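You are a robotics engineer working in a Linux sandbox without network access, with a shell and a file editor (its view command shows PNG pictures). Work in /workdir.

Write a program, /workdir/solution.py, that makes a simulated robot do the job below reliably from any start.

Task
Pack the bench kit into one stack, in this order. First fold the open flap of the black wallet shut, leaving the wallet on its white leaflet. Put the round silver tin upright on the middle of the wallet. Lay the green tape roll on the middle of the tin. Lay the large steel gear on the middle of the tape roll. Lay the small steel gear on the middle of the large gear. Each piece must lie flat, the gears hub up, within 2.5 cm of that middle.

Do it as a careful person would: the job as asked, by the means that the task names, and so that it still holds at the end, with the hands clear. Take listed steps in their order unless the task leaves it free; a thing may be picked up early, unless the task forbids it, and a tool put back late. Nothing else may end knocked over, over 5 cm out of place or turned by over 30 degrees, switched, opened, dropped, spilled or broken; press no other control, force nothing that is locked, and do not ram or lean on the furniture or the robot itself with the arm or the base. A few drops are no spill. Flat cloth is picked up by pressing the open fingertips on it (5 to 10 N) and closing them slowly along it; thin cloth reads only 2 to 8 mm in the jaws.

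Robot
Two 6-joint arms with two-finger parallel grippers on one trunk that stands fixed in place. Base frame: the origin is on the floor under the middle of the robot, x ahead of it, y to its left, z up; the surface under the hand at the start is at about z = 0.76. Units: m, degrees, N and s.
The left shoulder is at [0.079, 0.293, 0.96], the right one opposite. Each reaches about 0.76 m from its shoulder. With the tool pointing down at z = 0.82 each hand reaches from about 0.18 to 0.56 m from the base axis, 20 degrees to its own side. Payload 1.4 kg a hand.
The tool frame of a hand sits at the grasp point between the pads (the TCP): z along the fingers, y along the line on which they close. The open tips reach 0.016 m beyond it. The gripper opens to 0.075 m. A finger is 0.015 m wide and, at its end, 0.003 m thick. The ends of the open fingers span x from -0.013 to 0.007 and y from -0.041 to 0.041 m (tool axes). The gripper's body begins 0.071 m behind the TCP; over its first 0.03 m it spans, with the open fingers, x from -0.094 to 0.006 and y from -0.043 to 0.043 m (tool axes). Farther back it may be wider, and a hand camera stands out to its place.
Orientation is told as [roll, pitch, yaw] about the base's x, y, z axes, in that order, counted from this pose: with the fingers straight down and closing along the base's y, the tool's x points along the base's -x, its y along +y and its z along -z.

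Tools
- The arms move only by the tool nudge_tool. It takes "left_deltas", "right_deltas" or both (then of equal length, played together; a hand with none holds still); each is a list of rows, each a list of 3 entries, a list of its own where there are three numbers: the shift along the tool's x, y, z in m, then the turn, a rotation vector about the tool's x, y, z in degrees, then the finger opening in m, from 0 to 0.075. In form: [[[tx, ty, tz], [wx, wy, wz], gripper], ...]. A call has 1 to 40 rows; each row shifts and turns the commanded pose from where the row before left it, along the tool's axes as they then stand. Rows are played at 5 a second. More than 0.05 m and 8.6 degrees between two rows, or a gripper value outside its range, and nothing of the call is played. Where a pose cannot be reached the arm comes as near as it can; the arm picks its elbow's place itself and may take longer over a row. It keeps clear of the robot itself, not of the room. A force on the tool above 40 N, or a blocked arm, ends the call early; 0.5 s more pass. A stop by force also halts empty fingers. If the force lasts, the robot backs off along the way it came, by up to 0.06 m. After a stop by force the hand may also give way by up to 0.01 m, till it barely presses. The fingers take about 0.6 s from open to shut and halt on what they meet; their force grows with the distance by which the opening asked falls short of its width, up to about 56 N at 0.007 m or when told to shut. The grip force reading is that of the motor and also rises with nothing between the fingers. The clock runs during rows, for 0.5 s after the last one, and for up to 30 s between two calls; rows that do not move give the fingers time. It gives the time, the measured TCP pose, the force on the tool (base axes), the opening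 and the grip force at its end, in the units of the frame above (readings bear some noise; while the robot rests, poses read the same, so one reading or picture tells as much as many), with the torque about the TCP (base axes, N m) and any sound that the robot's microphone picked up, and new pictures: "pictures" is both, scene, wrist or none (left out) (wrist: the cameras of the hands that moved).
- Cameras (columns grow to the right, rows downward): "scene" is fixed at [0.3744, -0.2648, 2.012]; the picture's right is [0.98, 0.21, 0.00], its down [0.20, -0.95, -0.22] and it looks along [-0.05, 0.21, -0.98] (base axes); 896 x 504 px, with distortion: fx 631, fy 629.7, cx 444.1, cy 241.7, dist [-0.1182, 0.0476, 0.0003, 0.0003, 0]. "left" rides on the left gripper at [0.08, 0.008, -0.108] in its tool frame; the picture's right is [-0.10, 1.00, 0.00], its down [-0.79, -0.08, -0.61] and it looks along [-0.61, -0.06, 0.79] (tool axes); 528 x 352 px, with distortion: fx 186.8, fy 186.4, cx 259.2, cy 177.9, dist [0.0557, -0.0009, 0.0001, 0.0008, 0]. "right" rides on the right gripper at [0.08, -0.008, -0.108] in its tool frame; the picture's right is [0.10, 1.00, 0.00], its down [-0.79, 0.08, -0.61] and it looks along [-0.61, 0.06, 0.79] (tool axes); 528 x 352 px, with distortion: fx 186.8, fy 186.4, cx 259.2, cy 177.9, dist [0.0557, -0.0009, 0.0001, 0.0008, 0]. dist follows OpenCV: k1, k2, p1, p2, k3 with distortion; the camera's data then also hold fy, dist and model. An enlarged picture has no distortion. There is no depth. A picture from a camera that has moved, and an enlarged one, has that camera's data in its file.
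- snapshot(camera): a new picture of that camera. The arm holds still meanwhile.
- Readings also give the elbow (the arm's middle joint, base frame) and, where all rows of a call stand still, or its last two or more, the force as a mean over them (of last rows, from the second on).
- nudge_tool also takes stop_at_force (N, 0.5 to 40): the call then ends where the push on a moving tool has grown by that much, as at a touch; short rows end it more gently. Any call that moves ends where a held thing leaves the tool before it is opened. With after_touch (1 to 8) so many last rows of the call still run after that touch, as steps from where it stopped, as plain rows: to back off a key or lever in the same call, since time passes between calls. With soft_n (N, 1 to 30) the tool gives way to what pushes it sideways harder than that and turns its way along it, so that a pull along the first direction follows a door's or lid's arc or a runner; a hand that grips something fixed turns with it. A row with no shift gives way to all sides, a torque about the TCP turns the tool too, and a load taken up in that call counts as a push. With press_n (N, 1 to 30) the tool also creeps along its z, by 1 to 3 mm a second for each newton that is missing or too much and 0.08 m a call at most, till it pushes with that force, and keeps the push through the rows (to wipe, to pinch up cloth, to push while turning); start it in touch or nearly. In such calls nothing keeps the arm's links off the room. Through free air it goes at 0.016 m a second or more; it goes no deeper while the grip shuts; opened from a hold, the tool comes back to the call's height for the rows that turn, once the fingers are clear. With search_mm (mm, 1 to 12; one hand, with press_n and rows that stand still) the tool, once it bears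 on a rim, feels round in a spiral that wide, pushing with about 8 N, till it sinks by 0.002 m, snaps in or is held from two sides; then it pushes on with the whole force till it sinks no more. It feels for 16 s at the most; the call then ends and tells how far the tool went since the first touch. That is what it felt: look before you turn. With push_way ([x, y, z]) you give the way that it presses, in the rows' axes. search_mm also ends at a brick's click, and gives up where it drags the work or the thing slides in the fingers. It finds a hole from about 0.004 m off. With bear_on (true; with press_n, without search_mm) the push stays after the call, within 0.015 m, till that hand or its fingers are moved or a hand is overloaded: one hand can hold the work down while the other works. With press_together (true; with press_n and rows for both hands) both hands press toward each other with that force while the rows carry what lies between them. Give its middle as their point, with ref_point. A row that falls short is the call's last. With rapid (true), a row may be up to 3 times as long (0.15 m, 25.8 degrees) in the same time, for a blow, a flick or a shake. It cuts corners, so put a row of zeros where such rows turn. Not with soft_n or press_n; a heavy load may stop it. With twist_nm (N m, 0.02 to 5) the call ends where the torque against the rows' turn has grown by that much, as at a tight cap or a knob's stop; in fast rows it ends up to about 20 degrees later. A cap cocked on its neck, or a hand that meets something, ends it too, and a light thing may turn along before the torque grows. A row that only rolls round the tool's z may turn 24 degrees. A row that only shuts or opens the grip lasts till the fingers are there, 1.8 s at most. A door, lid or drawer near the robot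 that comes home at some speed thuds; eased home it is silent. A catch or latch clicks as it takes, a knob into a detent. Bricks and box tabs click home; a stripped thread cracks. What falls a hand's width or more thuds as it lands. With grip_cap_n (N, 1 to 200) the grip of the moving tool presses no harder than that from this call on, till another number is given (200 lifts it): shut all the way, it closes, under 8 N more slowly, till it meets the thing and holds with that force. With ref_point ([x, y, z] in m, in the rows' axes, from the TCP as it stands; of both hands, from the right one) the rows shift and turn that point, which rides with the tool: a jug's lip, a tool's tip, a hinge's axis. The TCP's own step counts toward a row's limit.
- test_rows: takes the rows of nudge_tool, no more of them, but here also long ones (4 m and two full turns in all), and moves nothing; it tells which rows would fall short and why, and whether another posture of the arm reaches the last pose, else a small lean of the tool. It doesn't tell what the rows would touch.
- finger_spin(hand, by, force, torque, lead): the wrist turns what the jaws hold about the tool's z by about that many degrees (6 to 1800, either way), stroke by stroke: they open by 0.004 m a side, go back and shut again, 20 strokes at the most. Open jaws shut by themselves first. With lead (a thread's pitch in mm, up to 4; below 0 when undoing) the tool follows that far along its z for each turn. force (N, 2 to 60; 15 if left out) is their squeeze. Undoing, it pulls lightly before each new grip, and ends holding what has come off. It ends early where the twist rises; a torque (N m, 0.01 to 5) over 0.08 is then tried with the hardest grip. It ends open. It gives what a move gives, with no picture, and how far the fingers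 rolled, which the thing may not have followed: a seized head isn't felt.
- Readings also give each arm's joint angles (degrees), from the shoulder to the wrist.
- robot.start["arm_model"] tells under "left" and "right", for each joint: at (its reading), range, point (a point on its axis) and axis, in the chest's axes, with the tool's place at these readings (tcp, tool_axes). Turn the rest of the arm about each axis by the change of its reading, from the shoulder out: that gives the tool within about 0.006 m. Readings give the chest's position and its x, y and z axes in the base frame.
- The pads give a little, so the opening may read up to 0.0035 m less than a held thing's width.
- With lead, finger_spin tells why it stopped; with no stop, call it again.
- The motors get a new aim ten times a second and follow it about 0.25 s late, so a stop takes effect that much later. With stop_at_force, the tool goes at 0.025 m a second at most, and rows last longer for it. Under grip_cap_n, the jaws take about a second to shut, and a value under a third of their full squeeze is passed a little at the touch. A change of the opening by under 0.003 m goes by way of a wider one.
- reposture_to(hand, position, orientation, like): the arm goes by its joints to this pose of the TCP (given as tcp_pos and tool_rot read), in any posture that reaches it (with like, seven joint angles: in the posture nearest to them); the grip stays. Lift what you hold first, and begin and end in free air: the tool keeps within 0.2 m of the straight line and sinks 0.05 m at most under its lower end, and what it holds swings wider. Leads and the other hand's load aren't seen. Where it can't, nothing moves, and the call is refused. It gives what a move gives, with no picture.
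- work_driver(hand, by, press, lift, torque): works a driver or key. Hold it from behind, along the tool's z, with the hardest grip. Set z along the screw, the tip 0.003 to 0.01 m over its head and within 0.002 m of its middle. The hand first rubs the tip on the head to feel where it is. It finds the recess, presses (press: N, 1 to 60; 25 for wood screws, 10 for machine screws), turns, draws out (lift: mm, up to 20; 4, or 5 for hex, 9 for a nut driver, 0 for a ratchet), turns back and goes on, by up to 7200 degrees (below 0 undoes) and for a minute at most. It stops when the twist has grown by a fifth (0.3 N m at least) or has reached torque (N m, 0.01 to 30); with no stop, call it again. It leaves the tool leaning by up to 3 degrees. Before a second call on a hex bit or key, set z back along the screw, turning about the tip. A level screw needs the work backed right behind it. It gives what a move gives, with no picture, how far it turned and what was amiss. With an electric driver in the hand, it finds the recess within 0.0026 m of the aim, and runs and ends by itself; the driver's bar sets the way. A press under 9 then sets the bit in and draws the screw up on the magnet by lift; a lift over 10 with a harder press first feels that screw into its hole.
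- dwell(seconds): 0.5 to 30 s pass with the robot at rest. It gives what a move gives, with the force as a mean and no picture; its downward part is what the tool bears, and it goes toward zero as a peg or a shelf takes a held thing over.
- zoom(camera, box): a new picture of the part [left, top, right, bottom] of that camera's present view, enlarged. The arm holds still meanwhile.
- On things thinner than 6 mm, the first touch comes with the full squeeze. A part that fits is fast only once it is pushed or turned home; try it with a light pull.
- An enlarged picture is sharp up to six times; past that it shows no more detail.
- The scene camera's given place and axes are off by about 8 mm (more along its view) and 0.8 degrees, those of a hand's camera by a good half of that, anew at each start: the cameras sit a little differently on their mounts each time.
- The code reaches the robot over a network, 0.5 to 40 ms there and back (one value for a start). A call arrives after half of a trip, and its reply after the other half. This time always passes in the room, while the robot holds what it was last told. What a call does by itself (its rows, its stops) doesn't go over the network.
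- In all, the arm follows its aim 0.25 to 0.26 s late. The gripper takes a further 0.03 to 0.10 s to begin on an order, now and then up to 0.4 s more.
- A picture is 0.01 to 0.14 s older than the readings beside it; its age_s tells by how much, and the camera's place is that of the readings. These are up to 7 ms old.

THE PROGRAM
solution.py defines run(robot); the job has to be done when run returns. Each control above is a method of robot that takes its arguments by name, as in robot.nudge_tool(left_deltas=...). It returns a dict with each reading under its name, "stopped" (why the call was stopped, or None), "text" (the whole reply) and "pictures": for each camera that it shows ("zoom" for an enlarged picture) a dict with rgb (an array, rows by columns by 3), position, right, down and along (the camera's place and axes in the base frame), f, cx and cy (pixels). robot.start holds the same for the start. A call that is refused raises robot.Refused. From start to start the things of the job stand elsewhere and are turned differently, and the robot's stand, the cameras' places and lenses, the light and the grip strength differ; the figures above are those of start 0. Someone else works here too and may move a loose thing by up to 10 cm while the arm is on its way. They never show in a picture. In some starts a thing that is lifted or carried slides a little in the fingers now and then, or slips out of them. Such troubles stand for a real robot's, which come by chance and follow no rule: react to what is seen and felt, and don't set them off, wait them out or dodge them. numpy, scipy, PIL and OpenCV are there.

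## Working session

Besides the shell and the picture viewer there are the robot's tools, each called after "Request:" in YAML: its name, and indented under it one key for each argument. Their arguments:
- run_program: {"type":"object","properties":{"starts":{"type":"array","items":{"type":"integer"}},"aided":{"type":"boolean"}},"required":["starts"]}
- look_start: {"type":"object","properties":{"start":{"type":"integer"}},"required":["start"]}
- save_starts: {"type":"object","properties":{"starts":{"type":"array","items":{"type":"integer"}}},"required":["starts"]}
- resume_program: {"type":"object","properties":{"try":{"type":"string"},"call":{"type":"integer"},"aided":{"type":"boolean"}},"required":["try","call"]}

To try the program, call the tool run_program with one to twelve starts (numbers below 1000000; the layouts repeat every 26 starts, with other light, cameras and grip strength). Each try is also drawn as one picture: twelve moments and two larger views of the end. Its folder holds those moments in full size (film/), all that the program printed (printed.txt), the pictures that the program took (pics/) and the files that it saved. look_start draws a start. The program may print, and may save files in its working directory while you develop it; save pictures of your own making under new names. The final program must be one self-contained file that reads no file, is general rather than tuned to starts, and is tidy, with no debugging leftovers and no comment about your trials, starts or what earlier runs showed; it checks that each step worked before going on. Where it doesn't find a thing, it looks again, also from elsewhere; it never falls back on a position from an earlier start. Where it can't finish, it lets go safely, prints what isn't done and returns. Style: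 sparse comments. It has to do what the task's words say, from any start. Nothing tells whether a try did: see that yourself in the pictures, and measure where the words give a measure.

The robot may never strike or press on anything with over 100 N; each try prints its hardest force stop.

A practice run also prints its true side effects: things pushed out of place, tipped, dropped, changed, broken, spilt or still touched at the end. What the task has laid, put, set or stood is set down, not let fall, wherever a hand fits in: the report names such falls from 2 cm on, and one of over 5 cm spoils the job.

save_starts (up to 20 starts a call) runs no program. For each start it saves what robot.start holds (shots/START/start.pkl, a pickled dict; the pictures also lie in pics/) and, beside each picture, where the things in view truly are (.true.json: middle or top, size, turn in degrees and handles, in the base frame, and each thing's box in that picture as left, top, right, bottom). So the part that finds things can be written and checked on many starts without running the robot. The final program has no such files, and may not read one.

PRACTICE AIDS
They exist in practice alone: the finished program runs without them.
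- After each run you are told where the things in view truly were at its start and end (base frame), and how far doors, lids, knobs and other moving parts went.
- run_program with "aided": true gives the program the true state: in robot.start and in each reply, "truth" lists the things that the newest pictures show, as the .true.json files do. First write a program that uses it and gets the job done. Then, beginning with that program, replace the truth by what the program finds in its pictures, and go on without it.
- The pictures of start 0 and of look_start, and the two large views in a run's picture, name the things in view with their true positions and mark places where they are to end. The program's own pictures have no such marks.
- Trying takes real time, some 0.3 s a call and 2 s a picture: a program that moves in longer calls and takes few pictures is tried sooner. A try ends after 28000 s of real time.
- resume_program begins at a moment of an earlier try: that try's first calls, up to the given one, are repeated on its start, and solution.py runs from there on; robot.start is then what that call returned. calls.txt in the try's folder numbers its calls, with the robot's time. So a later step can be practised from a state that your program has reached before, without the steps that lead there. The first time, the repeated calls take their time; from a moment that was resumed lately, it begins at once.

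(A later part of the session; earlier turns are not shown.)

```bash
cd /workdir && cat wal.py srch.py fold.py
```

```text
from vis import *

LENGTH, HALF_WIDTH, THICK = 0.108, 0.044, 0.0095
PIVOT = 0.011
MIDDLE = np.array([-0.053, 0, THICK])


def flap_frame(angle):
    """The flap's frame in the hinge's: x from the hinge to the free edge, z out of the outer face."""
    return Pose([0, 0, 0], turn([0, np.radians(angle), 0]) @ np.diag([-1, -1, 1]))


def slab_rim(corner=0.01):
    a = np.linspace(0, np.pi / 2, 5)
    arc = np.c_[LENGTH - corner + corner * np.sin(a), HALF_WIDTH - corner + corner * np.cos(a), 0 * a]
    half = np.vstack([[0.014, HALF_WIDTH, 0], arc])
    return polyline(np.vstack([half, half[::-1] * [1, -1, 1]]), 0.0015)


def through_slab(points, eye):
    ray = np.where(np.abs(eye - points) < 1e-9, 1e-9, eye - points)
    low, high = np.array([0, -HALF_WIDTH, 0]), np.array([LENGTH, HALF_WIDTH, THICK])
    t0, t1 = (low - 0.0005 - points) / ray, (high + 0.0005 - points) / ray
    return np.minimum(np.maximum(t0, t1).min(1), 1) > np.maximum(np.minimum(t0, t1).max(1), 0)


class Wallet:
    """The wallet's silhouette in the frame of its hinge, where x points away from the base."""
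    rim = slab_rim()
    face = np.array([[r, y, THICK / 2] for r in np.linspace(0.028, 0.098, 10) for y in np.linspace(-0.035, 0.035, 10)])

    def __init__(self, angle):
        self.angle = angle
        self.bend(0)

    def bend(self, by):
        self.angle = float(np.clip(self.angle + by, 0, 175))
        self.slabs = [Pose([0, 0, -THICK], flap_frame(0).axes), flap_frame(self.angle)]

    @staticmethod
    def swings(points):
        return (points[:, 2] > 0) | (points[:, 0] > 0.005)

    def outline(self, eye):
        parts = []
        for slab, other in (self.slabs, self.slabs[::-1]):
            local = slab.local(eye)
            facing = (np.cross(UP, self.rim[:, 3:]) * (local - self.rim[:, :3])).sum(1) > 0
            upper = facing != (local[2] > THICK / 2)
            points = slab.apply(self.rim[:, :3] + np.where(upper, THICK - 0.001, 0.001)[:, None] * UP)
            ways = self.rim[:, 3:] @ slab.axes.T * np.sign(local[2] - THICK / 2)
            apart = ~through_slab(other.local(points + 10 * (points - eye)), other.local(eye))
            shown = np.cumsum(np.linalg.norm(np.cross(ways, unit(points - eye)), axis=1))
            parts.append(np.hstack([points, ways])[apart & (np.diff(np.floor(shown), prepend=0) > 0)])
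        return np.vstack(parts)


def brightness(view, uv):
    return np.log(sample(view.rgb, uv).mean(-1) + 8)


def rate_wallet(shape, pose, view):
    """Score a fit by its edges and its dark inside; the merit also counts how much outline it explains."""
    _, uv, normal = drawn(shape, pose, view, view)
    keep = view.inside(uv, 6)
    faces = view.project(pose.apply(np.vstack([slab.apply(shape.face) for slab in shape.slabs])))
    faces = faces[view.inside(faces)]
    if view.blocker is not None:
        faces = faces[:0]
    pose.angle, pose.merit = shape.angle, 0.0
    if keep.sum() < 30:
        pose.score = 0.0
        return pose
    step = normal[keep] * max(2.0, 0.002 / view.pixel(pose.pos))
    inner, outer = (brightness(view, uv[keep] + k * step) for k in (1, -1))
    pale = (brightness(view, faces) > np.percentile(outer, 75) - 0.3).mean() if len(faces) else 0.0
    pose.score = (pose.score + np.clip((outer - inner) / 0.4, -1, 1).mean()) / 2 - pale
    pose.merit = (pose.score - 0.3) * keep.sum() / 200
    return pose


def unshadowed(view, guess):
    """The view with the brown shadows on the bench lightened, so that they do not pass for grey leather."""
    colour = blur(np.log(view.rgb + np.float32(6)), 1.4)
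    warmth = colour[..., 0] - colour[..., 2]
    uv = view.project(guess.apply(Wallet(0).slabs[0].apply(Wallet.face)))
    uv = uv[view.inside(uv)]
    if len(uv) < 20:
        return view
    light = sample(colour.mean(2), uv)
    own = np.median(sample(warmth, uv)[light <= np.median(light)])
    view = copy(view)
    lift = np.clip((warmth - own - 0.055) / 0.12, 0, 1)[..., None]
    view.rgb = (view.rgb + lift * np.maximum(3 * np.exp(light.min()) + 20 - view.rgb, 0)).clip(0, 255).astype(np.uint8)
    view.edges = edge_field(view.rgb)
    return view


def fit_wallet(view, guess, angles, within, spread, keep=4):
    """The hinge pose near a guess, with the flap's angle, that explains the most outline."""
    view = unshadowed(view, guess) if max(angles) > 20 else view
    sight, level = unit(guess.pos - view.pos), spread[2] < 0.003
    plan = Plan(view, guess.pos, within + (0.14 if level else 0.18), 0.0015, UP if level else -sight)
    field = blur(plan.edges(), 1.0)
    cells = np.dstack(np.meshgrid(*[np.arange(len(field)) * plan.step] * 2))
    found = []
    for angle, roll, depth in product(angles, (0, -0.07, 0.07), (0,) if level else (0, -0.014, 0.014)):
        shape, pose = Wallet(angle), Pose(guess.pos + depth * plan.normal, turn(roll * plan.normal) @ guess.axes)
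        fit, first = match_map(shape, pose, plan, field)
        fit[np.linalg.norm(first + cells, axis=2) > within] = 0
        length = view.inside(drawn(shape, pose, view, view)[1]).sum()
        for value, cell in peaks(fit, 1 if level and len(angles) > 3 else 3, 3):
            pos = pose.pos + (first + cell * plan.step) @ plan.basis / plan.scale(pose.pos)
            pan = righting(sight, unit(pos - view.pos)) * (0 if level else 0.7)
            found.append((value * length ** 0.7, angle, Pose(pos, turn(pan) @ pose.axes)))
    found.sort(key=lambda item: -item[0])
    starts = found[:keep] + [item for item in found[keep:] if abs(item[1] - found[0][1]) > 50][:keep // 2]
    fits = [rate_wallet(Wallet(0), Pose(guess.pos, guess.axes), view)] * (not starts)
    for _, angle, pose in starts:
        shape = Wallet(angle)
        pose = refine(shape, pose, view, guess, spread, (5, 4, 3, 2.5, 2, 1.5, 1.2, 1, 0.8))
        fits.append(rate_wallet(shape, pose, view))
    return max(fits, key=lambda pose: pose.merit)


def paperiness(rgb, view):
    """From 0 to 1: how much a colour is bluer than the wooden bench without being much darker."""
    colour = np.log((rgb + 8.0) / view.tint).astype(np.float32)
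    return np.clip(np.minimum((colour[..., 2] - colour[..., 0]) / 0.14, (colour[..., 0] + 0.45) / 0.2), 0, 1)


def wallet_guesses(view, count=6):
    """Hinge poses of the wallet-sized dark patches with a paper-white surround, all ways round."""
    plan = Plan(view, np.array([0.5, 0.0, TABLE + PIVOT]), 0.66, 0.003)
    paper = paperiness(plan.rgb, view)
    light = np.log(np.where(plan.valid, plan.rgb.mean(2) + 8, view.tint.mean())).astype(np.float32)
    x, y = np.meshgrid(*[np.arange(-28, 29) * plan.step] * 2)
    fits, yaws = [], np.radians(np.arange(0, 180, 7.5))
    for yaw in yaws:
        along, across = x * np.cos(yaw) + y * np.sin(yaw), y * np.cos(yaw) - x * np.sin(yaw)
        inner = (np.abs(along) < 0.053) & (np.abs(across) < 0.042)
        rim = (np.abs(along) < 0.063) & (np.abs(across) < 0.053) & ~inner
        inner, rim = (mask / np.float32(mask.sum()) for mask in (inner, rim))
        fits.append(np.clip(cv2.filter2D(light, -1, rim - inner), 0, 0.8) * (0.2 + cv2.filter2D(paper, -1, rim)))
    best, guesses = np.argmax(fits, 0), []
    for _, cell in peaks(np.max(fits, 0), count, 8):
        for yaw in yaws[best[cell[1], cell[0]]] + np.arange(4) * np.pi / 2:
            axes = turn(yaw * UP)
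            guesses.append(Pose(np.r_[plan.origin + cell * plan.step, TABLE + PIVOT] + 0.053 * axes[:, 0], axes))
    return guesses


def on_paper(pose, view):
    """The share of the ground along both sides of the base that looks like the leaflet."""
    strips = [[x, side * (HALF_WIDTH + 0.007), -0.009] for x in np.arange(-0.1, -0.015, 0.003) for side in (-1, 1)]
    return float(paperiness(sample(view.rgb, view.project(pose.apply(np.array(strips)))), view).mean())
from vis import *
from scipy.ndimage import gaussian_filter1d


class Rim:
    """The circles that a piece shows from straight above."""

    def __init__(self, piece):
        radii = [piece.radius - 0.002, 0.004] if piece.teeth else [piece.radius]
        self.lines = np.vstack([circle(radius, piece.face) for radius in radii])

    def outline(self, eye):
        return self.lines


def toothiness(piece, pose, view):
    """How purely the brightness round the rim swings at the pitch of the gear's teeth, from 0 to 1."""
    a = np.linspace(0, 2 * np.pi, 8 * piece.teeth, endpoint=False)
    rim = np.c_[np.cos(a), np.sin(a), 0 * a] * (piece.radius - 0.0016) + piece.face * UP
    shifts = np.array([[x, y, 0] for x in range(-2, 3) for y in range(-2, 3)]) * 0.0007
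    light = np.log(sample(view.rgb, view.project(pose.apply(rim + shifts[:, None]))).mean(2) + 16)
    light -= gaussian_filter1d(light, 8, mode="wrap")
    swing = np.abs(gaussian_filter1d(light * np.exp(1j * piece.teeth * a), 12, mode="wrap"))
    return float((swing ** 2 * 2 / (gaussian_filter1d(light ** 2, 12, mode="wrap") + 0.001)).mean(1).max())


def is_green(pose, view):
    uv = view.project(pose.apply(circle(0.026, TAPE.face)[:, :3]))
    red, green, blue = (np.median(sample(view.rgb, uv), 0) + 8.0) / view.tint
    return green > 1.15 * max(red, blue)


def sightings(piece, view, centre, half, count=3):
    """The likeliest poses of an upright piece in a square about the centre, the best first."""
    plan = Plan(view, centre + piece.face * UP, half, 0.0013 if piece.teeth else 0.001)
    fit, first = match_map(Rim(piece), Pose(centre), plan, blur(plan.edges(1.2), 0.7))
    poses = [Pose(centre + [*(first + cell * plan.step), 0]) for _, cell in peaks(fit, 60, 4)]
    if piece.teeth:
        for pose in poses:
            pose.score = toothiness(piece, pose, view)
    else:
        poses = [pose for pose in poses if is_green(pose, view) == (piece is TAPE)]
        poses = [locate(piece, view, pose, 0.005, 0.01, 0.006, keep=2) for pose in poses[:count]]
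    return sorted(poses, key=lambda pose: -pose.score)[:count]
from arm import *
from wal import *
from scipy.spatial import cKDTree


def finger_points(side, width, step=0.004):
    points = []
    for z in np.arange(0.016, -0.067, -step):
        thick = np.interp(z, [-0.054, -0.014, 0.016], [0.026, 0.006, 0.0025])
        back = np.interp(z, [-0.052, -0.039, -0.012, 0.016], [-0.095, -0.06, -0.03, -0.004])
        for x in np.linspace(0.0065, back, 2 + int((0.0065 - back) / (2 * step))):
            points += [[x, side * (width / 2 + t), z] for t in (0, thick)]
    return np.array(points)


def box_points(low, high, step=0.025):
    grid = [np.linspace(a, b, 2 + int((b - a) / step)) for a, b in zip(low, high)]
    return np.stack(np.meshgrid(*grid), -1).reshape(-1, 3)


BODY = np.vstack([box_points([-0.095, -0.043, -0.086], [0.006, 0.043, -0.066]),
                  box_points([-0.074, -0.029, -0.21], [-0.016, 0.029, -0.1], 0.03),
                  box_points([-0.01, 0, -0.125], [0.06, 0, -0.125])[::4],
                  box_points([0.071, -0.022, -0.138], [0.101, 0.022, -0.108], 0.05)])


def hand_points(width):
    return np.vstack([finger_points(-1, width, 0.008), finger_points(1, width, 0.008), BODY])


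class Ground:
    """Where the scene picture shows anything but bare bench."""

    def __init__(self, view):
        self.plan = Plan(view, np.array([0.45, 0.0, TABLE + 0.015]), 0.75, 0.003)
        colour = np.log(self.plan.rgb.astype(np.float32) + 8)
        slope = np.hypot(*(cv2.Sobel(colour.mean(2), -1, a, 1 - a, scale=0.125) for a in (0, 1)))
        colour = blur(colour, 1.0)
        near = cv2.circle(np.zeros(slope.shape, np.uint8), (250, 250), 80, 1, -1) & (slope < 0.02) & self.plan.valid
        colour -= np.median(colour[near > 0], 0)
        light = colour.mean(2)
        self.busy = ((slope > 0.07) | (light < -0.7) | (np.ptp(colour, axis=2) > 0.25)).astype(np.uint8)

    def clear(self, centre, radius):
        cell = (centre[:2] - self.plan.origin) / self.plan.step
        cv2.circle(self.busy, (int(cell[0]), int(cell[1])), int(radius / self.plan.step), 0, -1)
        self.near = np.exp(-(cv2.distanceTransform(1 - self.busy, cv2.DIST_L2, 3) * self.plan.step / 0.015) ** 2)

    def risk(self, points):
        """Grows with the cluttered area that the points are over, the more the lower they are."""
        points = points[np.argsort(points[:, 2])]
        points = points[np.unique(np.floor(points[:, :2] / 0.015) @ [1, 1000], return_index=True)[1]]
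        near = sample(self.near, (points[:, :2] - self.plan.origin) / self.plan.step)
        chance = np.interp(points[:, 2] - TABLE, [0.01, 0.025, 0.04, 0.06, 0.075, 0.2], [4, 1.5, 0.6, 0.45, 0.05, 0])
        return float(near @ chance)


def flap_gap(points):
    """Distance of points, given in the flap's frame, from the flap."""
    half = np.array([LENGTH / 2, HALF_WIDTH, THICK / 2])
    return np.linalg.norm(np.maximum(np.abs(points - half * [1, 0, 1]) - half, 0), axis=-1).min()


class Stroke:
    """One way to bring the lower of two open fingers behind the flap; poses are in the hinge's frame."""
    fingers = {side: finger_points(side, OPEN) for side in (-1, 1)}

    def __init__(self, arm, axes, across, radius):
        self.arm, self.axes, self.across, self.radius = arm, axes, across, radius
        lower = -1 if axes[2, 1] > 0 else 1
        self.tip = np.array([0.001, lower * OPEN / 2, 0.016])
        self.finger = self.fingers[lower]
        self.rest = np.vstack([self.fingers[-lower][::5], BODY])

    def at(self, angle, inward=0.0):
        """The hand's pose when the finger just touches the flap at that angle; its score is the tip's gap."""
        flap, spot = flap_frame(angle), np.array([self.radius - inward, self.across, 0])
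        local = (self.finger - self.tip) @ self.axes.T @ flap.axes + spot
        gap = -local[(local[:, 0] < LENGTH) & (np.abs(local[:, 1]) < HALF_WIDTH), 2].min()
        return Pose(flap.apply(spot + (THICK + gap) * UP) - self.axes @ self.tip, self.axes, gap)

    def entry(self, angle):
        """The poses just outside the flap's outline and under the flap."""
        flap, under = flap_frame(angle), self.at(angle + 4)
        way = flap.axes @ unit(self.axes[:, 2] @ flap.axes * [1, 1, 0])
        for back in np.arange(0.02, 0.12, 0.005):
            outside = Pose(under.pos - back * way, self.axes)
            finger = outside.apply(self.finger)
            if min(flap_gap(flap.local(finger + rise * UP)) for rise in np.arange(0, 0.05, 0.01)) > 0.008:
                break
        return outside, under


def strokes(arms, hinge, angle, ground):
    """Ways to fold the flap, the safest first."""
    found, points = [], hand_points(OPEN)
    angles = np.linspace(angle, 10, 6)
    spins = (-112, -90, -70, -50, 50, 70, 90, 112)
    spots = ((-0.03, 0.092), (-0.022, 0.086), (0, 0.086), (0.022, 0.086), (0.03, 0.092))
    for arm, turned, tilt, spin in product(arms, range(-80, 81, 10), (46, 54, 62, 69), spins):
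        axes = hinge.axes.T @ tool_axes(arm.heading(hinge.pos) + turned, tilt, spin)
        for across, radius in spots:
            stroke = Stroke(arm, axes, across, radius)
            first = stroke.at(angle)
            if first.score > 0.022 or arm.chain.margin(hinge @ first) < 2:
                continue
            poses = [stroke.at(a) for a in angles]
            hold = min(HALF_WIDTH - abs(across), LENGTH - radius)
            slant = max(pose.score for pose in poses[:4]) / hold
            gap = min(flap_gap(flap_frame(a).local(pose.apply(stroke.rest))) for a, pose in zip(angles, poses))
            if slant > 1.7 or gap < 0.008:
                continue
            entry = [hinge @ pose for pose in stroke.entry(angle)]
            room = arm.chain.margin(*entry, *(hinge @ pose for pose in poses))
            cloud = np.vstack([pose.apply(points) for pose in entry])
            low = min(cloud[:, 2].min(), (hinge @ poses[-1]).apply(points)[:, 2].min()) - TABLE
            if room > 2 and low > 0.01:
                stroke.info = dict(side=arm.side, turned=turned, tilt=tilt, spin=spin, across=across, slant=round(slant, 2), gap=round(gap * 1e3), room=round(room), low=round(low * 1e3), risk=round(ground.risk(cloud), 1))  #D
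                stroke.cost = (20 * slant ** 2 + ground.risk(cloud) + max(0, 12 - room) + 500 * max(0, 0.02 - gap)
                               + 500 * max(0, 0.03 - low) + 1000 * (0.022 - hold))
                found.append(stroke)
    return sorted(found, key=lambda stroke: stroke.cost)


def holds(arm, hinge, ground):
    """Poses, in the hinge's frame, in which shut fingers press the wallet's base down."""
    found, points = [], hand_points(0)
    for turned, tilt, spin in product(range(-75, 76, 15), (15, 28, 40, 52), (-90, -45, 0, 45, 90)):
        axes = hinge.axes.T @ tool_axes(arm.heading(hinge.pos) + turned, tilt, spin)
        for across in (-0.018, 0, 0.018):
            pose = Pose([-0.084, across, 0] - 0.016 * axes[:, 2], axes)
            placed = hinge @ pose
            room = arm.chain.margin(placed, Pose(placed.pos + 0.04 * UP, placed.axes))
            if room > 4 and (placed.apply(BODY)[:, 2] > TABLE + 0.03).all():
                pose.cloud = pose.apply(points)
                pose.score = ground.risk(hinge.apply(pose.cloud)) + max(0, 12 - room) + 0.05 * tilt + 100 * abs(across)
                pose.info = (turned, tilt, spin, across, round(room))  #D
                found.append(pose)
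    return sorted(found, key=lambda pose: pose.score)


def plan_fold(arms, hinge, angle, ground):
    """A stroke, a hold for the other hand (or None) and the angle down to which that can stay."""
    points, plans = hand_points(OPEN), []
    angles = np.r_[angle, np.arange(120, 59, -15)]
    options = strokes(arms, hinge, angle, ground)
    for arm, other in (arms, arms[::-1]):
        mine = [stroke for stroke in options if stroke.arm is arm][:25]
        plans += [(stroke.cost + 60, stroke, None, angle) for stroke in mine[:1]]
        presses = holds(other, hinge, ground) if mine else []
        for hold in presses:
            hold.free = np.array([flap_gap(flap_frame(a).local(hold.cloud)) for a in angles]) > 0.015
        for stroke in mine:
            trees = [cKDTree(stroke.at(a).apply(points)) for a in angles]
            for hold in presses:
                least = stroke.cost + hold.score
                if least >= min(plan[0] for plan in plans):
                    break
                until = None
                for a, tree, free in zip(angles, trees, hold.free):
                    if not free or tree.query(hold.cloud, distance_upper_bound=0.03)[0].min() < 0.03:
                        break
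                    until = a
                if until is not None and until <= 105:
                    plans.append((least + 0.4 * (until - 60), stroke, hold, until))
    if not plans:
        raise Failed("no hand can get behind the wallet's flap")
    return min(plans, key=lambda plan: plan[0])[1:]


def viewpoint(arm, pose, hinge, angle, hold):
    """A pose near the given one, in much the same posture, from which the hand's camera sees the wallet well."""
    shape, points = Wallet(angle), hand_points(OPEN)[::3]
    rims = [hinge.apply(slab.apply(shape.rim[::6, :3])) for slab in shape.slabs]
    holder = hold and cKDTree(hinge.apply(hold.cloud))
    sideways, pitch = unit(pose.axes[:, 0] * [1, 1, 0]), unit(np.cross(UP, pose.axes[:, 2]))
    spin = np.sign(arm.chain.solve(pose)[0][5]) * pose.axes[:, 2]
    choices = []
    for dip, roll in product((0, 0.2, 0.4), (0, 0.35, 0.7)):
        axes = turn(dip * pitch) @ turn(roll * spin) @ pose.axes
        lowest = (points @ axes[2]).min() + pose.pos[2]
        for up, back, aside in product((0, 0.03, 0.06), (0.02, 0.06, 0.1, 0.14), (-0.04, 0, 0.04, 0.08)):
            pos = pose.pos + max(TABLE + 0.095 + up - lowest, 0.03) * UP + aside * sideways + back * np.cross(UP, pitch)
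            place, shown = Pose(pos, axes), []
            camera = place @ arm.camera
            for rim in rims:
                x, y, z = camera.local(rim).T
                shown.append(((np.abs(x) < 1.1 * z) & (y > -0.74 * z) & (y < 0)).mean())
            sight = unit(rims[1].mean(0) - camera.pos)
            facing = abs(sight @ hinge.axes @ shape.slabs[1].axes[:, 2])
            worth = (2 * sum(shown) + min(facing, 0.4) + min(-sight[2], 0.4) - 2.5 * np.linalg.norm(pos - pose.pos)
                     - 0.8 * dip - 0.3 * roll)
            choices.append((worth, place))
    for _, place in sorted(choices, key=lambda choice: -choice[0]):
        if arm.chain.margin(place) > 3 and not (hold and holder.query(place.apply(points))[0].min() < 0.04):
            print("viewpoint", round(_, 2), np.round((place.pos - pose.pos) * 1e3), np.round(np.degrees(turn_of(pose.axes.T @ place.axes))))  #D
            return place
    raise Failed("there is no place from which to look at the flap")
```

```bash
cd /workdir && cat eyes.py dbg.py dev_solution.py solution.py last.sh mont.py t_lag3.py
```

```text
from fold import *
from srch import *
from dbg import *  #D

ANY_ANGLE, WIDE_OPEN = range(0, 176, 8), range(96, 176, 8)
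SCENE_SPREAD = [0.02, 0.02, 0.001, 0.001, 0.001, 0.2, 0.2]
HAND_SPREAD = [0.04, 0.04, 0.03, 0.08, 0.08, 0.1, 0.2]
SURE = {TIN: 0.76, TAPE: 0.7, LARGE: 0.36, SMALL: 0.36}
GOOD = {TIN: 0.72, TAPE: 0.75, LARGE: 0.6, SMALL: 0.6}
SEAT = MIDDLE - [0.006, 0, 0]
OFF_CENTRE = {TIN: 0.02, TAPE: 0.018, LARGE: 0.015, SMALL: 0.0075}


class Sight:
    """A thing as one hand saw it, and the turn that corrects that hand's reading of its own attitude."""

    def __init__(self, arm, seen, axes):
        self.skew, self.score = axes @ seen.axes.T, seen.score
        self.pose = Pose(arm.pose.pos + self.skew @ (seen.pos - arm.pose.pos), axes)

    def expected(self, arm):
        """How the thing should look from where the hand is now."""
        return Pose(arm.pose.pos + self.skew.T @ (self.pose.pos - arm.pose.pos), self.skew.T @ self.pose.axes)

    def command(self, pose):
        return Pose(pose.pos, self.skew.T @ pose.axes)

    def at(self, local):
        return self.command(self.pose @ local)


def level_sight(arm, seen):
    """A sight of something that lies level, unless it leans by more than the hand can be wrong."""
    lean = righting(seen.axes[:, 2], UP)
    return Sight(arm, seen, turn(lean * (np.linalg.norm(lean) < 0.15)) @ seen.axes)


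class Eyes:
    """Finds the things of the job with the scene camera and the hands' cameras."""

    def __init__(self, robot, arms):
        self.robot, self.arms = robot, arms
        self.scene = self.wallet = None
        self.places = {}

    def picture(self, camera):
        return View(self.robot.snapshot(camera=camera)["pictures"][camera])

    def zoom(self, camera, view, points, margin):
        """An enlarged picture of the points, with a margin (m) around them."""
        points = np.atleast_2d(points)
        uv, pad = view.project(points), margin / np.maximum(view.pixel(points), 1e-5)[:, None]
        low, high = np.maximum((uv - pad).min(0), 0), np.minimum((uv + pad).max(0), view.size)
        reach = np.clip(((high - low) / view.size).max(), 0.15, 0.99) * view.size / 2
        centre = np.clip((low + high) / 2, reach, view.size - reach - 1)
        box = [int(v) for v in (*(centre - reach), *(centre + reach))]
        near = View(self.robot.zoom(camera=camera, box=box)["pictures"]["zoom"])
        near.tint = view.tint if camera == "scene" else near.tint
        return near

    def hand_view(self, arm, points, margin):
        """An enlarged picture from a hand, with its camera's true place and with the fingers masked."""
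        lens = arm.pose @ arm.camera
        arm.lens.pos, arm.lens.axes = lens.pos, lens.axes
        view = self.zoom(arm.side, arm.lens, points, margin)
        camera = arm.pose @ arm.mount @ arm.pose.inverse() @ Pose(view.pos, view.axes)
        view.pos, view.axes = camera.pos, camera.axes
        view.mask = np.zeros(view.size[::-1], np.uint8)
        for side in (-1, 1):
            uv = view.project(arm.pose.apply(finger_points(side, arm.width, 0.008)))
            cv2.fillConvexPoly(view.mask, cv2.convexHull(uv.astype(np.int32)), 1)
        return view

    def calibrate(self, arm):
        """Find where the fingers truly are in the hand's camera."""
        arm.lens = self.picture(arm.side)
        arm.camera = arm.pose.inverse() @ Pose(arm.lens.pos, arm.lens.axes)
        fingers = locate_fingers(self.hand_view_plain(arm), arm.pose, arm.width)
        log("fingers", arm.side, fingers.score, arm.pose.local(fingers.pos) * 1e3)  #D
        if fingers.score > 0.6:
            arm.mount = fingers.inverse() @ arm.pose

    def hand_view_plain(self, arm):
        return self.zoom(arm.side, arm.lens, arm.pose.pos, 0.056)

    def park(self):
        for arm in sorted(self.arms, key=lambda arm: -arm.pose.pos[2]):
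            arm.park()

    def survey(self):
        self.park()
        self.scene = self.picture("scene")
        return self.scene

    def lookouts(self):
        """Views of the bench from the hands, for what the scene camera does not show."""
        for arm, heading in product(self.arms, (-40, -5, 30)):
            heading *= 1 if arm.side == "left" else -1
            way = np.array([np.cos(np.radians(heading)), np.sin(np.radians(heading)), 0])
            spot = np.r_[arm.chain.points[0][:2], TABLE] + 0.44 * way
            axes = tool_axes(heading, 12)
            arm.travel(Pose(spot - 0.22 * axes[:, 2], axes))
            yield spot, self.hand_view(arm, spot, 0.13)
            if heading in (30, -30):
                arm.park()

    def best_wallet(self, view, guesses, angles):
        last = self.wallet
        guesses = [guess for guess in guesses if last is None or guess.axes[:, 0] @ last.axes[:, 0] > 0.6]
        fits = [fit_wallet(view, guess, angles, 0.016, SCENE_SPREAD, 3) for guess in guesses]
        fits = [pose for pose in fits if pose.score > 0.55 and on_paper(pose, view) > 0.25]
        return max(fits, key=lambda pose: pose.merit + on_paper(pose, view), default=None)

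    def find_wallet(self, angles):
        """The pose of the wallet's hinge on the bench, with the flap's angle."""
        scene = self.survey()
        best = self.wallet and self.best_wallet(scene, [self.wallet], angles)
        if best is None or best.score < 0.85:
            known = [best] if best else []
            best = (self.best_wallet(scene, known + wallet_guesses(scene, 2), angles)
                    or self.best_wallet(scene, wallet_guesses(scene, 7), angles))
        if best:
            ends = best.apply(np.array([[-0.06, 0, 0], [0.06 if max(angles) > 90 else -0.05, 0, 0.03]]))
            self.close_up = self.zoom("scene", scene, ends, 0.085)
            best = fit_wallet(self.close_up, Pose([*best.pos[:2], TABLE + PIVOT], best.axes), angles, 0.01, SCENE_SPREAD)
            record("scene", self.robot, self.close_up, best, Wallet(best.angle), best)  #D
        else:
            found = (self.best_wallet(view, wallet_guesses(view, 3), angles) for _, view in self.lookouts())
            best = next(filter(None, found), None)
            self.survey()
        if best is None:
            raise Failed("the wallet was not found")
        level = turn(righting(best.axes[:, 2], UP)) @ best.axes
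        self.wallet = Pose([*best.pos[:2], TABLE + PIVOT], level, best.score)
        self.wallet.angle = best.angle
        log("scene wallet", best.score, best.pos, "yaw", np.degrees(np.arctan2(level[1, 0], level[0, 0])), "angle", best.angle)  #D
        return self.wallet

    def see_wallet(self, arm, guess, angles, within, view=None):
        if view is None:
            slabs = [slab for angle in (angles[0], angles[-1], np.mean(angles)) for slab in Wallet(angle).slabs]
            view = self.hand_view(arm, guess.apply(np.vstack([slab.apply(Wallet.rim[::9, :3]) for slab in slabs])), 0.035)
        seen = fit_wallet(view, guess, angles, within, HAND_SPREAD, 40)
        record("hand", self.robot, view, guess, Wallet(seen.angle), seen, angles, within)  #D
        sight = Sight(arm, seen, self.wallet.axes)
        sight.angle = seen.angle
        log("wallet", arm.side, seen.score, "off", (seen.pos - guess.pos) * 1e3, "angle", seen.angle, "skew", np.degrees(turn_of(sight.skew)))  #D
        return sight

    def inspect_wallet(self, arm, angles):
        """Take a hand's camera to the wallet and look at all of it."""
        middle = self.wallet.apply(MIDDLE * (self.wallet.angle < 100))
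        choices = [tool_axes(arm.heading(middle), tilt) for tilt in range(15, 60, 5)]
        poses = [Pose(middle - 0.17 * axes[:, 2] + 0.01 * UP, axes) for axes in choices]
        arm.travel(max(poses, key=lambda pose: min(arm.chain.margin(pose), 6)))
        sight = self.see_wallet(arm, self.wallet, angles, 0.05)
        if sight.score < 0.5:
            raise Failed("the wallet is not where it was seen")
        return sight

    def find(self, piece):
        """Where a piece stands; the hands have to be out of the way."""
        centres = [np.array([0.48, y, TABLE]) for y in (-0.09, 0.18, -0.36, 0.45)]
        doubtful = []
        for centre in [self.places[piece]] + centres if piece in self.places else centres:
            tile = self.zoom("scene", self.scene, centre, 0.185)
            centre = tile.pos + tile.axes[:, 2] * (TABLE - tile.pos[2]) / tile.axes[2, 2]
            for other in PIECES:
                if other is piece or other not in self.places:
                    for pose in sightings(other, tile, centre, 0.36):
                        if pose.score > SURE[other]:
                            self.places[other] = pose.pos
                            log("found", other.name, pose.pos, pose.score)  #D
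                            if other is piece:
                                return pose.pos
                            break
                        doubtful += [pose] * (other is piece)
        doubtful.sort(key=lambda pose: -pose.score)
        closer = ((pose.pos, self.zoom("scene", self.scene, pose.pos, 0.07), 0.04) for pose in doubtful[:4])
        for centre, view, half in chain(closer, ((spot, view, 0.2) for spot, view in self.lookouts())):
            poses = [pose for rise in (0, 0.02) for pose in sightings(piece, view, centre + rise * UP, half + piece.radius)]
            best = max(poses, key=lambda pose: pose.score, default=Pose(centre))
            log("closer", piece.name, best.pos, best.score)  #D
            if best.score > SURE[piece]:
                self.places[piece] = best.pos
                return best.pos
        raise Failed(f"the {piece.name} was not found")

    def see(self, arm, piece, guess, within, view=None):
        """A piece's pose as the hand's camera shows it; it looks harder if the first fit is poor."""
        if view is None:
            view = self.hand_view(arm, guess.pos + piece.face / 2 * UP, piece.radius + within + 0.004)
        seen = locate(piece, view, guess, within, 0.05 if within > 0.01 else 0.02, 0.008)
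        if seen.score < GOOD[piece]:
            log("   poor", seen.score)  #D
            wider = locate(piece, view, guess, max(within, 0.016), 0.3, 0.022 if within > 0.01 else 0.012, 12)
            seen = wider if wider.score > seen.score + 0.05 else seen
        record("piece", self.robot, view, guess, piece, seen, within)  #D
        log("see", piece.name, seen.score, "off", (seen.pos - guess.pos) * 1e3, "lean", np.degrees(righting(UP, seen.axes[:, 2]))[:2])  #D
        if seen.score < GOOD[piece] - 0.15:
            raise Failed(f"the {piece.name} is not where it should be")
        return seen

    def count_stacked(self, most):
        """How many pieces lie properly on the wallet, the seat for the next, and that one's place if it is near."""
        middle = self.find_wallet([0]).apply(MIDDLE)
        view, stray = self.close_up, None
        for count in range(most, 0, -1):
            piece = PIECES[count - 1]
            floor = middle + sum(lower.height for lower in PIECES[:count - 1]) * UP
            top = locate(piece, view, Pose(floor), 0.035, 0.02, 0.002)
            record("stack", self.robot, view, Pose(floor), piece, top)  #D
            log("stacked?", piece.name, top.score, (top.pos - middle) * 1e3)  #D
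            if top.score < GOOD[piece] - 0.12:
                stray = view.blocker = None
                continue
            view.blocker = piece, top
            under = middle
            if count > 1:
                below = PIECES[count - 2]
                under = locate(below, view, Pose(floor - below.height * UP), 0.03, 0.02, 0.002)
                log("      on", below.name, under.score, (top.pos - under.pos) * 1e3)  #D
                under = under.pos
            if np.hypot(*(top.pos - under)[:2]) < OFF_CENTRE[piece]:
                return count, top.pos + piece.height * UP, stray
            stray = top.pos
        return 0, self.wallet.apply(SEAT), stray
import pickle, numpy as np, os
from PIL import Image
np.set_printoptions(suppress=True, linewidth=200)
COUNT=[0]; LAST={}
def log(*a):
    print(*[np.round(x, 3 if np.abs(x).max() < 1 else 1) if isinstance(x, (np.ndarray, float)) else x for x in a], flush=True)
def record(kind, robot, view, guess, shape, seen, *more):
    from t_fit import draw
    from vis import Pose
    COUNT[0]+=1
    Image.fromarray(draw(view, shape, seen)).save(f"d{COUNT[0]:02d}_{kind}.jpg", quality=88)
    view.__dict__.pop('edges',None)
    b=view.blocker; view.blocker=b and (b[0].name,b[1])
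    pickle.dump((kind,view,guess,getattr(shape,'name',None),seen,more), open(f"r{COUNT[0]:02d}_{kind}.pkl","wb"))
    view.blocker=b
def peek(eyes, spot, tag=''):
    COUNT[0]+=1
    Image.fromarray(eyes.zoom("scene", eyes.scene, spot, 0.15).rgb).save(f"d{COUNT[0]:02d}_peek{tag}.jpg", quality=88)
import sys; sys.path.insert(0,'/workdir')
import task, traceback
def run(robot):
    sys.stdout=open('log.txt','w')
    try: task.run(robot)
    except Exception: print(traceback.format_exc())
    sys.stdout.close(); sys.stdout=sys.__stdout__
import sys; sys.path.insert(0,'/workdir')
from task import *
import pickle
def run(robot):
    arms=[Arm(robot,'left'),Arm(robot,'right')]
    a,b=arms; b.park()
    rng=np.random.default_rng(1); D=[]
    def rec(tag): D.append((tag,a.aim.copy(),a.q.copy(),np.array(a.reply['left_joint angles']),a.force.copy()))
    for tag,(p,tilt) in enumerate([([.42,.15,.93],20),([.62,0.08,.93],48)]):
        p=np.array(p); a.travel(Pose(p,tool_axes(a.heading(p),tilt))); base=a.aim.copy(); rec(tag)
        way=np.ones(6)
        for i in range(45):
            flip=rng.random(6)<0.22
            way=np.where(flip,-way,way); off=a.aim-base
            way=np.where(np.abs(off)>np.radians(3.2),-np.sign(off),way)
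            step=np.radians(np.where(flip,rng.uniform(0.8,2.4,6),rng.uniform(0.1,0.8,6)))*way
            a.play(a.between([a.aim+step],0.048)); rec(tag)
            pickle.dump(D,open("data.pkl","wb"))
            if i%15==14:
                a.play([a.aim]*3); rec(tag)
    pickle.dump(D,open('data.pkl','wb'))
#!/bin/bash
# usage: last.sh N [glob] : logs of the last N runs, montage of glob
cd /workdir; F=""
for d in $(ls -d runs/*|tail -$1); do echo "== $d"; cat $d/log.txt; [ -n "$2" ] && F="$F $(ls $d/$2)"; done
[ -n "$2" ] && python3 mont.py ${3:-3} ${4:-500} $F
true
import sys
from PIL import Image, ImageDraw
def montage(files,out,cols=2,w=None,label=True):
    ims=[Image.open(f).convert('RGB') if isinstance(f,str) else Image.fromarray(f) for f in files]
    if w: ims=[i.resize((w,int(i.height*w/i.width)),Image.LANCZOS) for i in ims]
    W=max(i.width for i in ims);H=max(i.height for i in ims)
    M=Image.new('RGB',(W*cols,H*((len(ims)+cols-1)//cols)))
    for k,i in enumerate(ims):
        if label and isinstance(files[k],str): ImageDraw.Draw(i).text((2,2),files[k].split('/')[-1],fill=(255,255,0))
        M.paste(i,((k%cols)*W,(k//cols)*H))
    M.save(out)
if __name__=='__main__':
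    montage(sys.argv[3:],'m.png',int(sys.argv[1]),int(sys.argv[2]) or None)
import pickle,numpy as np
from arm import *
from lib0 import start
from scipy.optimize import least_squares
class R: pass
np.set_printoptions(precision=2,suppress=True,linewidth=200)
for s in (1,20):
    r=R();r.start=start(s);a=Arm(r,'left')
    D=pickle.load(open(f'runs/023_start{s}/data.pkl','rb'))
    for tag in (0,1):
        A=np.degrees([d[1] for d in D if d[0]==tag]);Q=np.degrees([d[2] for d in D if d[0]==tag])
        P=np.array([a.chain.forward(np.radians(q)).pos for q in Q]);rad=unit((P[0]-a.chain.points[0])*[1,1,0]);B=np.array([rad,np.cross(UP,rad),UP])
        def res(x):
            b=np.abs(np.r_[x[:5],.2])+1e-6;k=x[5];h=np.clip(A[0]-Q[0],-b,b);out=[]
            for i in range(1,len(A)):
                da=A[i]-A[i-1];h2=np.clip(h+da,-b,b);dq=da-(h2-h)*(1-k);h=h2
                out.append(B@(a.chain.forward(np.radians(Q[i-1]+dq)).pos-P[i])*1e3)
            return np.array(out[2:])
        x=least_squares(lambda x:res(x).ravel(),[.17,.8,.3,.1,.25,.1],diff_step=.02).x
        reach=np.linalg.norm((P.mean(0)-a.chain.points[1])[:2]);wr=np.linalg.norm((a.chain.forward(np.radians(Q.mean(0))).apply(a.chain.tool.local(a.chain.points[4]))-a.chain.points[1])[:2])
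        print(s,tag,'reach %.2f wrist %.2f'%(reach,wr),x,'none',res(np.zeros(6)).std(0),'fit',res(x).std(0),np.abs(res(x)).max(0),'fixed',res([.2,2.3*wr+.0,.35,.1,.25,.15]).std(0))
```

```bash
cd /workdir && cat task.py
```

```text
from eyes import *

CORNER = np.array([0.0065, 0, 0.0155])
TIP_GAP = {TIN: 0.008, TAPE: 0.004, LARGE: 0.0012, SMALL: 0.0012}


def grip_pose(piece, foot, heading, tilt):
    """The hand's pose for holding a piece that stands at foot."""
    axes = tool_axes(heading, tilt)
    pos = foot - axes @ [-0.002, 0, 0.008 if piece.teeth else 0.002]
    return Pose([*pos[:2], foot[2] + TIP_GAP[piece] - (axes @ CORNER)[2]], axes)


def forward_of(pose):
    return unit(np.cross(pose.axes[:, 1], UP))


def plan_grip(arms, piece, foot, seat, ground):
    """The arm, heading and tilt for taking a piece from its foot to a seat without tipping it."""
    plans, points = [], hand_points(OPEN)
    for arm, tilt in product(arms, range(12, 49, 3)):
        for extra in (0, 2, 4, 6, 9):
            end = grip_pose(piece, seat, arm.heading(seat), tilt + extra)
            far = arm.chain.margin(end, moved(end, 0.025 * UP))
            for turned in range(-45, 46, 15) if far > 3 else ():
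                start = grip_pose(piece, foot, arm.heading(foot) + turned, tilt)
                near = arm.chain.margin(start, moved(start, 0.04 * UP))
                if near > 3:
                    cloud = start.apply(points)
                    risk = ground.risk(np.vstack([cloud, cloud - 0.035 * forward_of(start)]) if piece is TIN else cloud)
                    cost = risk + 0.2 * tilt + 0.05 * abs(turned) + 3 * extra + 1.5 * max(0, 12 - min(near, far))
                    plans.append((cost, arm, arm.heading(foot) + turned, tilt, tilt + extra))
    if not plans:
        raise Failed(f"no hand reaches both the {piece.name} and the stack")
    return min(plans, key=lambda plan: plan[0])[1:]


class Folding:
    """Shuts the wallet: one hand pins its base while a finger of the other swings the flap over."""

    def __init__(self, eyes):
        self.eyes, self.arms = eyes, eyes.arms
        self.home = None

    def run(self):
        angles, pressed, trouble = WIDE_OPEN, False, "it did not stay shut"
        for _ in range(9):
            try:
                wallet = self.eyes.find_wallet(angles)
                arm = min(self.arms, key=lambda arm: np.linalg.norm(wallet.pos - arm.chain.points[0]))
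                sight = self.eyes.inspect_wallet(arm, WIDE_OPEN if wallet.angle > 110 else angles)
                if sight.angle > 55:
                    lifter, stroke, sight, holder, until = self.prepare(arm, sight)
                    self.home, angles, pressed = self.home or wallet, ANY_ANGLE, False
                    self.swing(lifter, stroke, sight, holder, until)
                elif sight.angle > (10 if pressed else 4):
                    self.press(arm, sight)
                    pressed = True
                elif not self.restore(arm, sight):
                    return
            except Failed as error:
                log("FAILED", error)  #D
                trouble = error
                for arm in self.arms:
                    arm.back_off()
        raise Failed(f"folding the wallet did not work: {trouble}")

    def prepare(self, first, sight):
        """Pin the base and bring the lifting hand next to the flap."""
        wallet, angle = self.eyes.wallet, sight.angle
        ground = Ground(self.eyes.scene)
        for x, radius in ((-0.08, 0.075), (-0.04, 0.075), (0, 0.055), (-0.055 * np.cos(np.radians(angle)), 0.05)):
            ground.clear(wallet.apply(np.array([x, 0, 0])), radius)
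        ground.plan.origin += (sight.pose.pos - wallet.pos)[:2]
        stroke, hold, until = plan_fold(self.arms, Pose([*sight.pose.pos[:2], wallet.pos[2]], wallet.axes), angle, ground)
        log(stroke.info, hold and hold.info, until)  #D
        lifter, angles = stroke.arm, [angle - 7, angle, angle + 7]
        other = self.arms[lifter is self.arms[0]]
        if hold:
            lifter.park()
            self.pin(other, (sight if first is other else self.eyes.inspect_wallet(other, angles)).at(hold))
        else:
            other.park()
        lifter.opening = OPEN
        lifter.travel(viewpoint(lifter, sight.at(stroke.entry(angle)[0]), sight.pose, angle, hold))
        sight = self.eyes.see_wallet(lifter, sight.pose, angles, 0.045)
        if sight.score < 0.55:
            raise Failed("the flap is not where it was seen")
        return lifter, stroke, sight, hold and other, until

    def pin(self, arm, pose, opening=0.0):
        arm.opening = opening
        arm.travel(moved(pose, 0.04 * UP))
        if not arm.lower(pose.pos, 0.015):
            raise Failed("the hand did not meet the wallet")
        arm.press(0.008)
        log("pinned", (arm.pose.pos - pose.pos) * 1e3, arm.force)  #D

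    def swing(self, lifter, stroke, sight, holder, until):
        outside, under = (sight.at(pose) for pose in stroke.entry(sight.angle))
        lifter.move(moved(outside, 0.04 * UP), moved(outside, 0.012 * UP))
        lifter.lower(outside.pos)
        peek(self.eyes, self.eyes.wallet.pos, "outside")  #D
        for t in (0.3, 0.6, 0.85, 1):
            lifter.follow(moved(outside, t * (under.pos - outside.pos)))
        log("under", (lifter.pose.pos - under.pos) * 1e3, lifter.force)  #D
        peek(self.eyes, self.eyes.wallet.pos, "under")  #D
        for angle in np.arange(sight.angle, 24, -7):
            if holder and angle < until:
                peek(self.eyes, self.eyes.wallet.pos, "leave")  #D
                holder.back_off()
                holder.park()
                holder = None
            lifter.follow(sight.at(stroke.at(angle, np.interp(angle, [35, 70], [0.01, 0]))))
        lifter.shift(0.03 * UP + 0.02 * sight.pose.axes[:, 0])

    def press(self, arm, sight):
        """Ease the half-shut flap home with the fingertips."""
        spots = [sight.pose.apply(flap_frame(a).apply(np.array([0.075, 0, THICK]))) for a in np.linspace(sight.angle, 0, 7)]
        axes = sight.skew.T @ arm.upright([spots[-1], spots[0] + 0.04 * UP])
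        poses = [Pose(spot - 0.016 * axes[:, 2], axes) for spot in spots]
        arm.opening = 0.0
        arm.travel(moved(poses[0], 0.03 * UP))
        for pose in poses[:-1]:
            arm.follow(moved(pose, 0.006 * UP))
        arm.lower(poses[-1].pos, 0.015)
        arm.press(0.006)
        log("pressed", (arm.pose.pos - poses[-1].pos) * 1e3, arm.force)  #D
        arm.shift(0.04 * UP)

    def restore(self, arm, sight):
        """Slide the shut wallet and its leaflet back if the folding has dragged them; False if it has not."""
        wallet, home = self.eyes.wallet, self.home or self.eyes.wallet
        back, spin = home.apply(MIDDLE) - wallet.apply(MIDDLE), turn_of(home.axes @ wallet.axes.T)
        log("dragged", back * 1e3, np.degrees(spin[2]))  #D
        self.home = None
        if np.linalg.norm(back) < 0.028 and abs(spin[2]) < 0.3 or np.linalg.norm(back) > 0.12:
            return False
        middle = sight.pose.apply(MIDDLE)
        axes = turn(-spin / 2) @ sight.skew.T @ arm.upright([middle, middle + back, middle + 0.05 * UP])
        self.pin(arm, Pose(middle - 0.016 * axes[:, 2], axes), 0.04)
        aimed = arm.aimed
        arm.move(Pose(aimed.pos + back, turn(spin) @ aimed.axes), step=0.004)
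        arm.shift(0.04 * UP)
        return True


class Carry:
    """Takes one piece from where it stands to its seat on the stack."""

    def __init__(self, eyes, piece, foot, seat):
        self.eyes, self.piece, self.foot, self.seat = eyes, piece, foot, seat
        ground = Ground(eyes.scene)
        ground.clear(foot, piece.radius + 0.012)
        self.arm, self.heading, self.tilt, self.end_tilt = plan_grip(eyes.arms, piece, foot, seat, ground)
        log("PLAN", piece.name, self.arm.side, self.heading - self.arm.heading(foot), self.tilt, self.end_tilt)  #D
        self.held = self.taken = None

    def run(self):
        try:
            self.pick()
            self.place()
        except Failed:
            if self.taken and self.arm.width > 0.006:
                self.put_back()
            raise
        finally:
            if self.taken:
                self.release()

    def grip_for(self, sight):
        lean = Pose(sight.pose.pos, turn(righting(UP, sight.pose.axes[:, 2])))
        return sight.command(lean @ grip_pose(self.piece, np.zeros(3), self.heading, self.tilt))

    def pick(self):
        arm, piece, eyes = self.arm, self.piece, self.eyes
        grip = grip_pose(piece, self.foot, self.heading, self.tilt)
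        back = -forward_of(grip)
        arm.opening = OPEN
        arm.travel(arm.drawn_in(moved(grip, 0.075 * UP + 0.02 * back)))
        sight = level_sight(arm, eyes.see(arm, piece, Pose(self.foot), 0.035))
        # The tin only just fits the jaws, so they come at it from behind.
        offset = 0.035 * back + 0.004 * UP if piece is TIN else (piece.height + 0.006) * UP
        ready = moved(self.grip_for(sight), offset)
        arm.move(arm.drawn_in(moved(ready, 0.035 * UP)), moved(ready, 0.008 * UP))
        arm.lower(ready.pos)
        sight = level_sight(arm, eyes.see(arm, piece, sight.expected(arm), 0.008))
        grip = self.grip_for(sight)
        if piece is TIN:
            arm.lower(grip.pos + 0.03 * back)
            for way in (0.022, 0.014, 0.007, 0):
                arm.settle(grip.pos + way * back, 0.0008, 0.004, 2)
        else:
            arm.lower(grip.pos)
        log("at grip", (arm.pose.pos - grip.pos) * 1e3, arm.force)  #D
        self.taken, self.held = arm.pose, arm.pose.inverse() @ sight.expected(arm)
        self.held.pos[1] = 0
        arm.grip(0, grip_cap_n=35)
        log("gripped", arm.width * 1e3)  #D
        self.check_grip()
        arm.shift(0.04 * UP)

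    def check_grip(self):
        if abs(self.arm.width + 0.0015 - 2 * self.piece.radius) > 0.005:
            raise Failed(f"the {self.piece.name} is not properly in the fingers")

    def look(self, guess, within):
        """Measure the piece in the hand and the seat below it in one picture."""
        arm, piece, eyes = self.arm, self.piece, self.eyes
        self.check_grip()
        below = None if piece is TIN else PIECES[PIECES.index(piece) - 1]
        top = Pose(below.height * UP if below else SEAT)
        under, hanging = guess @ top.inverse(), arm.pose @ self.held
        rim = circle(below.radius + within, 0, 0.02)[:, :3] if below else Wallet(0).slabs[0].apply(Wallet.rim[::9, :3])
        points = np.vstack([under.apply(rim), hanging.apply(circle(piece.radius, piece.face, 0.02)[:, :3])])
        view = eyes.hand_view(arm, points, 0.012)
        hanging = eyes.see(arm, piece, hanging, 0.006, view)
        self.held, view.blocker = arm.pose.inverse() @ hanging, (piece, hanging)
        if below:
            sight = level_sight(arm, eyes.see(arm, below, under, within, view))
        else:
            sight = eyes.see_wallet(arm, under, [0], max(within, 0.015), view)
            if sight.score < 0.5:
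                raise Failed("the wallet is not where it was seen")
        sight.pose = sight.pose @ top
        return sight

    def over(self, sight, gap, axes):
        """Where the tool has to be, in that attitude, for the piece to hang that high over its seat."""
        return Pose(sight.pose.pos + gap * UP - sight.skew @ axes @ self.held.pos, axes)

    def place(self):
        arm, piece = self.arm, self.piece
        end = grip_pose(piece, self.seat, arm.heading(self.seat), self.end_tilt)
        hover = arm.drawn_in(moved(end, 0.05 * UP - 0.03 * forward_of(end)))
        arm.move(arm.drawn_in(Pose([*arm.aimed.pos[:2], hover.pos[2]], arm.aimed.axes)), hover)
        sight = self.look(Pose(self.seat, self.eyes.wallet.axes), 0.03)
        for turns in range(7):
            tip = righting((arm.pose @ self.held).axes[:, 2], sight.expected(arm).axes[:, 2])
            miss = self.over(sight, 0, arm.pose.axes).pos - arm.pose.pos
            aside = np.hypot(*miss[:2])
            log("place", turns, "miss", miss * 1e3, "tip", np.degrees(tip)[:2])  #D
            if aside < (0.003 if piece is SMALL else 0.005) and miss[2] > -0.003 and np.linalg.norm(tip) < 0.2:
                return
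            if aside > 0.005 or np.linalg.norm(tip) > 0.2 or miss[2] > -0.004:
                self.line_up(sight, tip)
                arm.lower(self.over(sight, 0.01, arm.pose.axes).pos)
            else:
                arm.lower(self.over(sight, 0, arm.pose.axes).pos, 0.004 if piece is TIN else 0.0005)
            sight = self.look(sight.expected(arm), 0.008)
        raise Failed(f"the {piece.name} could not be lined up with the stack")

    def line_up(self, sight, tip):
        """Hang the piece a little over its seat, as level as the reach allows."""
        arm = self.arm
        for share in (1, 0.8, 0.6, 0.4, 0.2, 0):
            axes = turn(share * tip) @ arm.pose.axes
            pose = self.over(sight, 0.024, axes)
            lowest = self.over(sight, 0, axes).apply(BODY)[:, 2].min()
            if arm.chain.margin(pose) > 2 and lowest > TABLE + 0.025:
                break
        if (1 - share) * np.linalg.norm(tip) > 0.18:
            raise Failed(f"the {self.piece.name} has turned too far in the fingers")
        arm.move(Pose([*arm.aimed.pos[:2], max(arm.aimed.pos[2], pose.pos[2])], arm.aimed.axes) if arm.pose.pos[2] < pose.pos[2] else arm.aimed,
                 Pose(pose.pos, turn(share * tip) @ arm.aimed.axes), step=0.012)

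    def put_back(self):
        arm, taken = self.arm, self.taken
        if np.linalg.norm(arm.pose.pos - taken.pos) > 0.01:
            height = max(arm.aimed.pos[2] + 0.025, taken.pos[2] + 0.04)
            arm.move(*(arm.drawn_in(Pose([*pose.pos[:2], height], pose.axes)) for pose in (arm.aimed, taken)),
                     moved(taken, 0.035 * UP))
            arm.lower(taken.pos, 0.012)

    def release(self):
        arm, back = self.arm, -forward_of(self.arm.pose)
        if arm.width < 0.006:
            arm.back_off()
            return
        arm.grip(max(2 * self.piece.radius, arm.width) + 0.012)
        arm.shift(0.008 * UP + 0.03 * back if self.piece is TIN else 0.022 * UP, 0.006)
        arm.move(arm.drawn_in(moved(arm.aimed, 0.035 * UP + 0.02 * back)))


class Job:
    def __init__(self, robot):
        self.arms = [Arm(robot, "left"), Arm(robot, "right")]
        self.eyes = Eyes(robot, self.arms)
        self.done = 0

    def run(self):
        self.eyes.park()
        for arm in self.arms:
            self.eyes.calibrate(arm)
        Folding(self.eyes).run()
        self.done = 1
        self.stack()

    def stack(self):
        tried, trouble = 0, "it did not stay in place"
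        for _ in range(14):
            try:
                count, seat, stray = self.eyes.count_stacked(tried)
                self.done, tried = 1 + count, count + 1
                if count == len(PIECES):
                    return
                piece = PIECES[count]
                Carry(self.eyes, piece, self.eyes.find(piece) if stray is None else stray, seat).run()
            except Failed as error:
                log("FAILED", error)  #D
                trouble = error
        raise Failed(trouble)


def run(robot):
    job = Job(robot)
    try:
        job.run()
        print("The wallet is shut and all four pieces are stacked on it.")
    except Failed as error:
        steps = ["folding the wallet"] + [f"stacking the {piece.name}" for piece in PIECES]
        print(f"Not done: {', '.join(steps[job.done:])} ({error}).")
        for arm in job.arms:
            with suppress(Failed):
                arm.back_off()
                arm.park()
```

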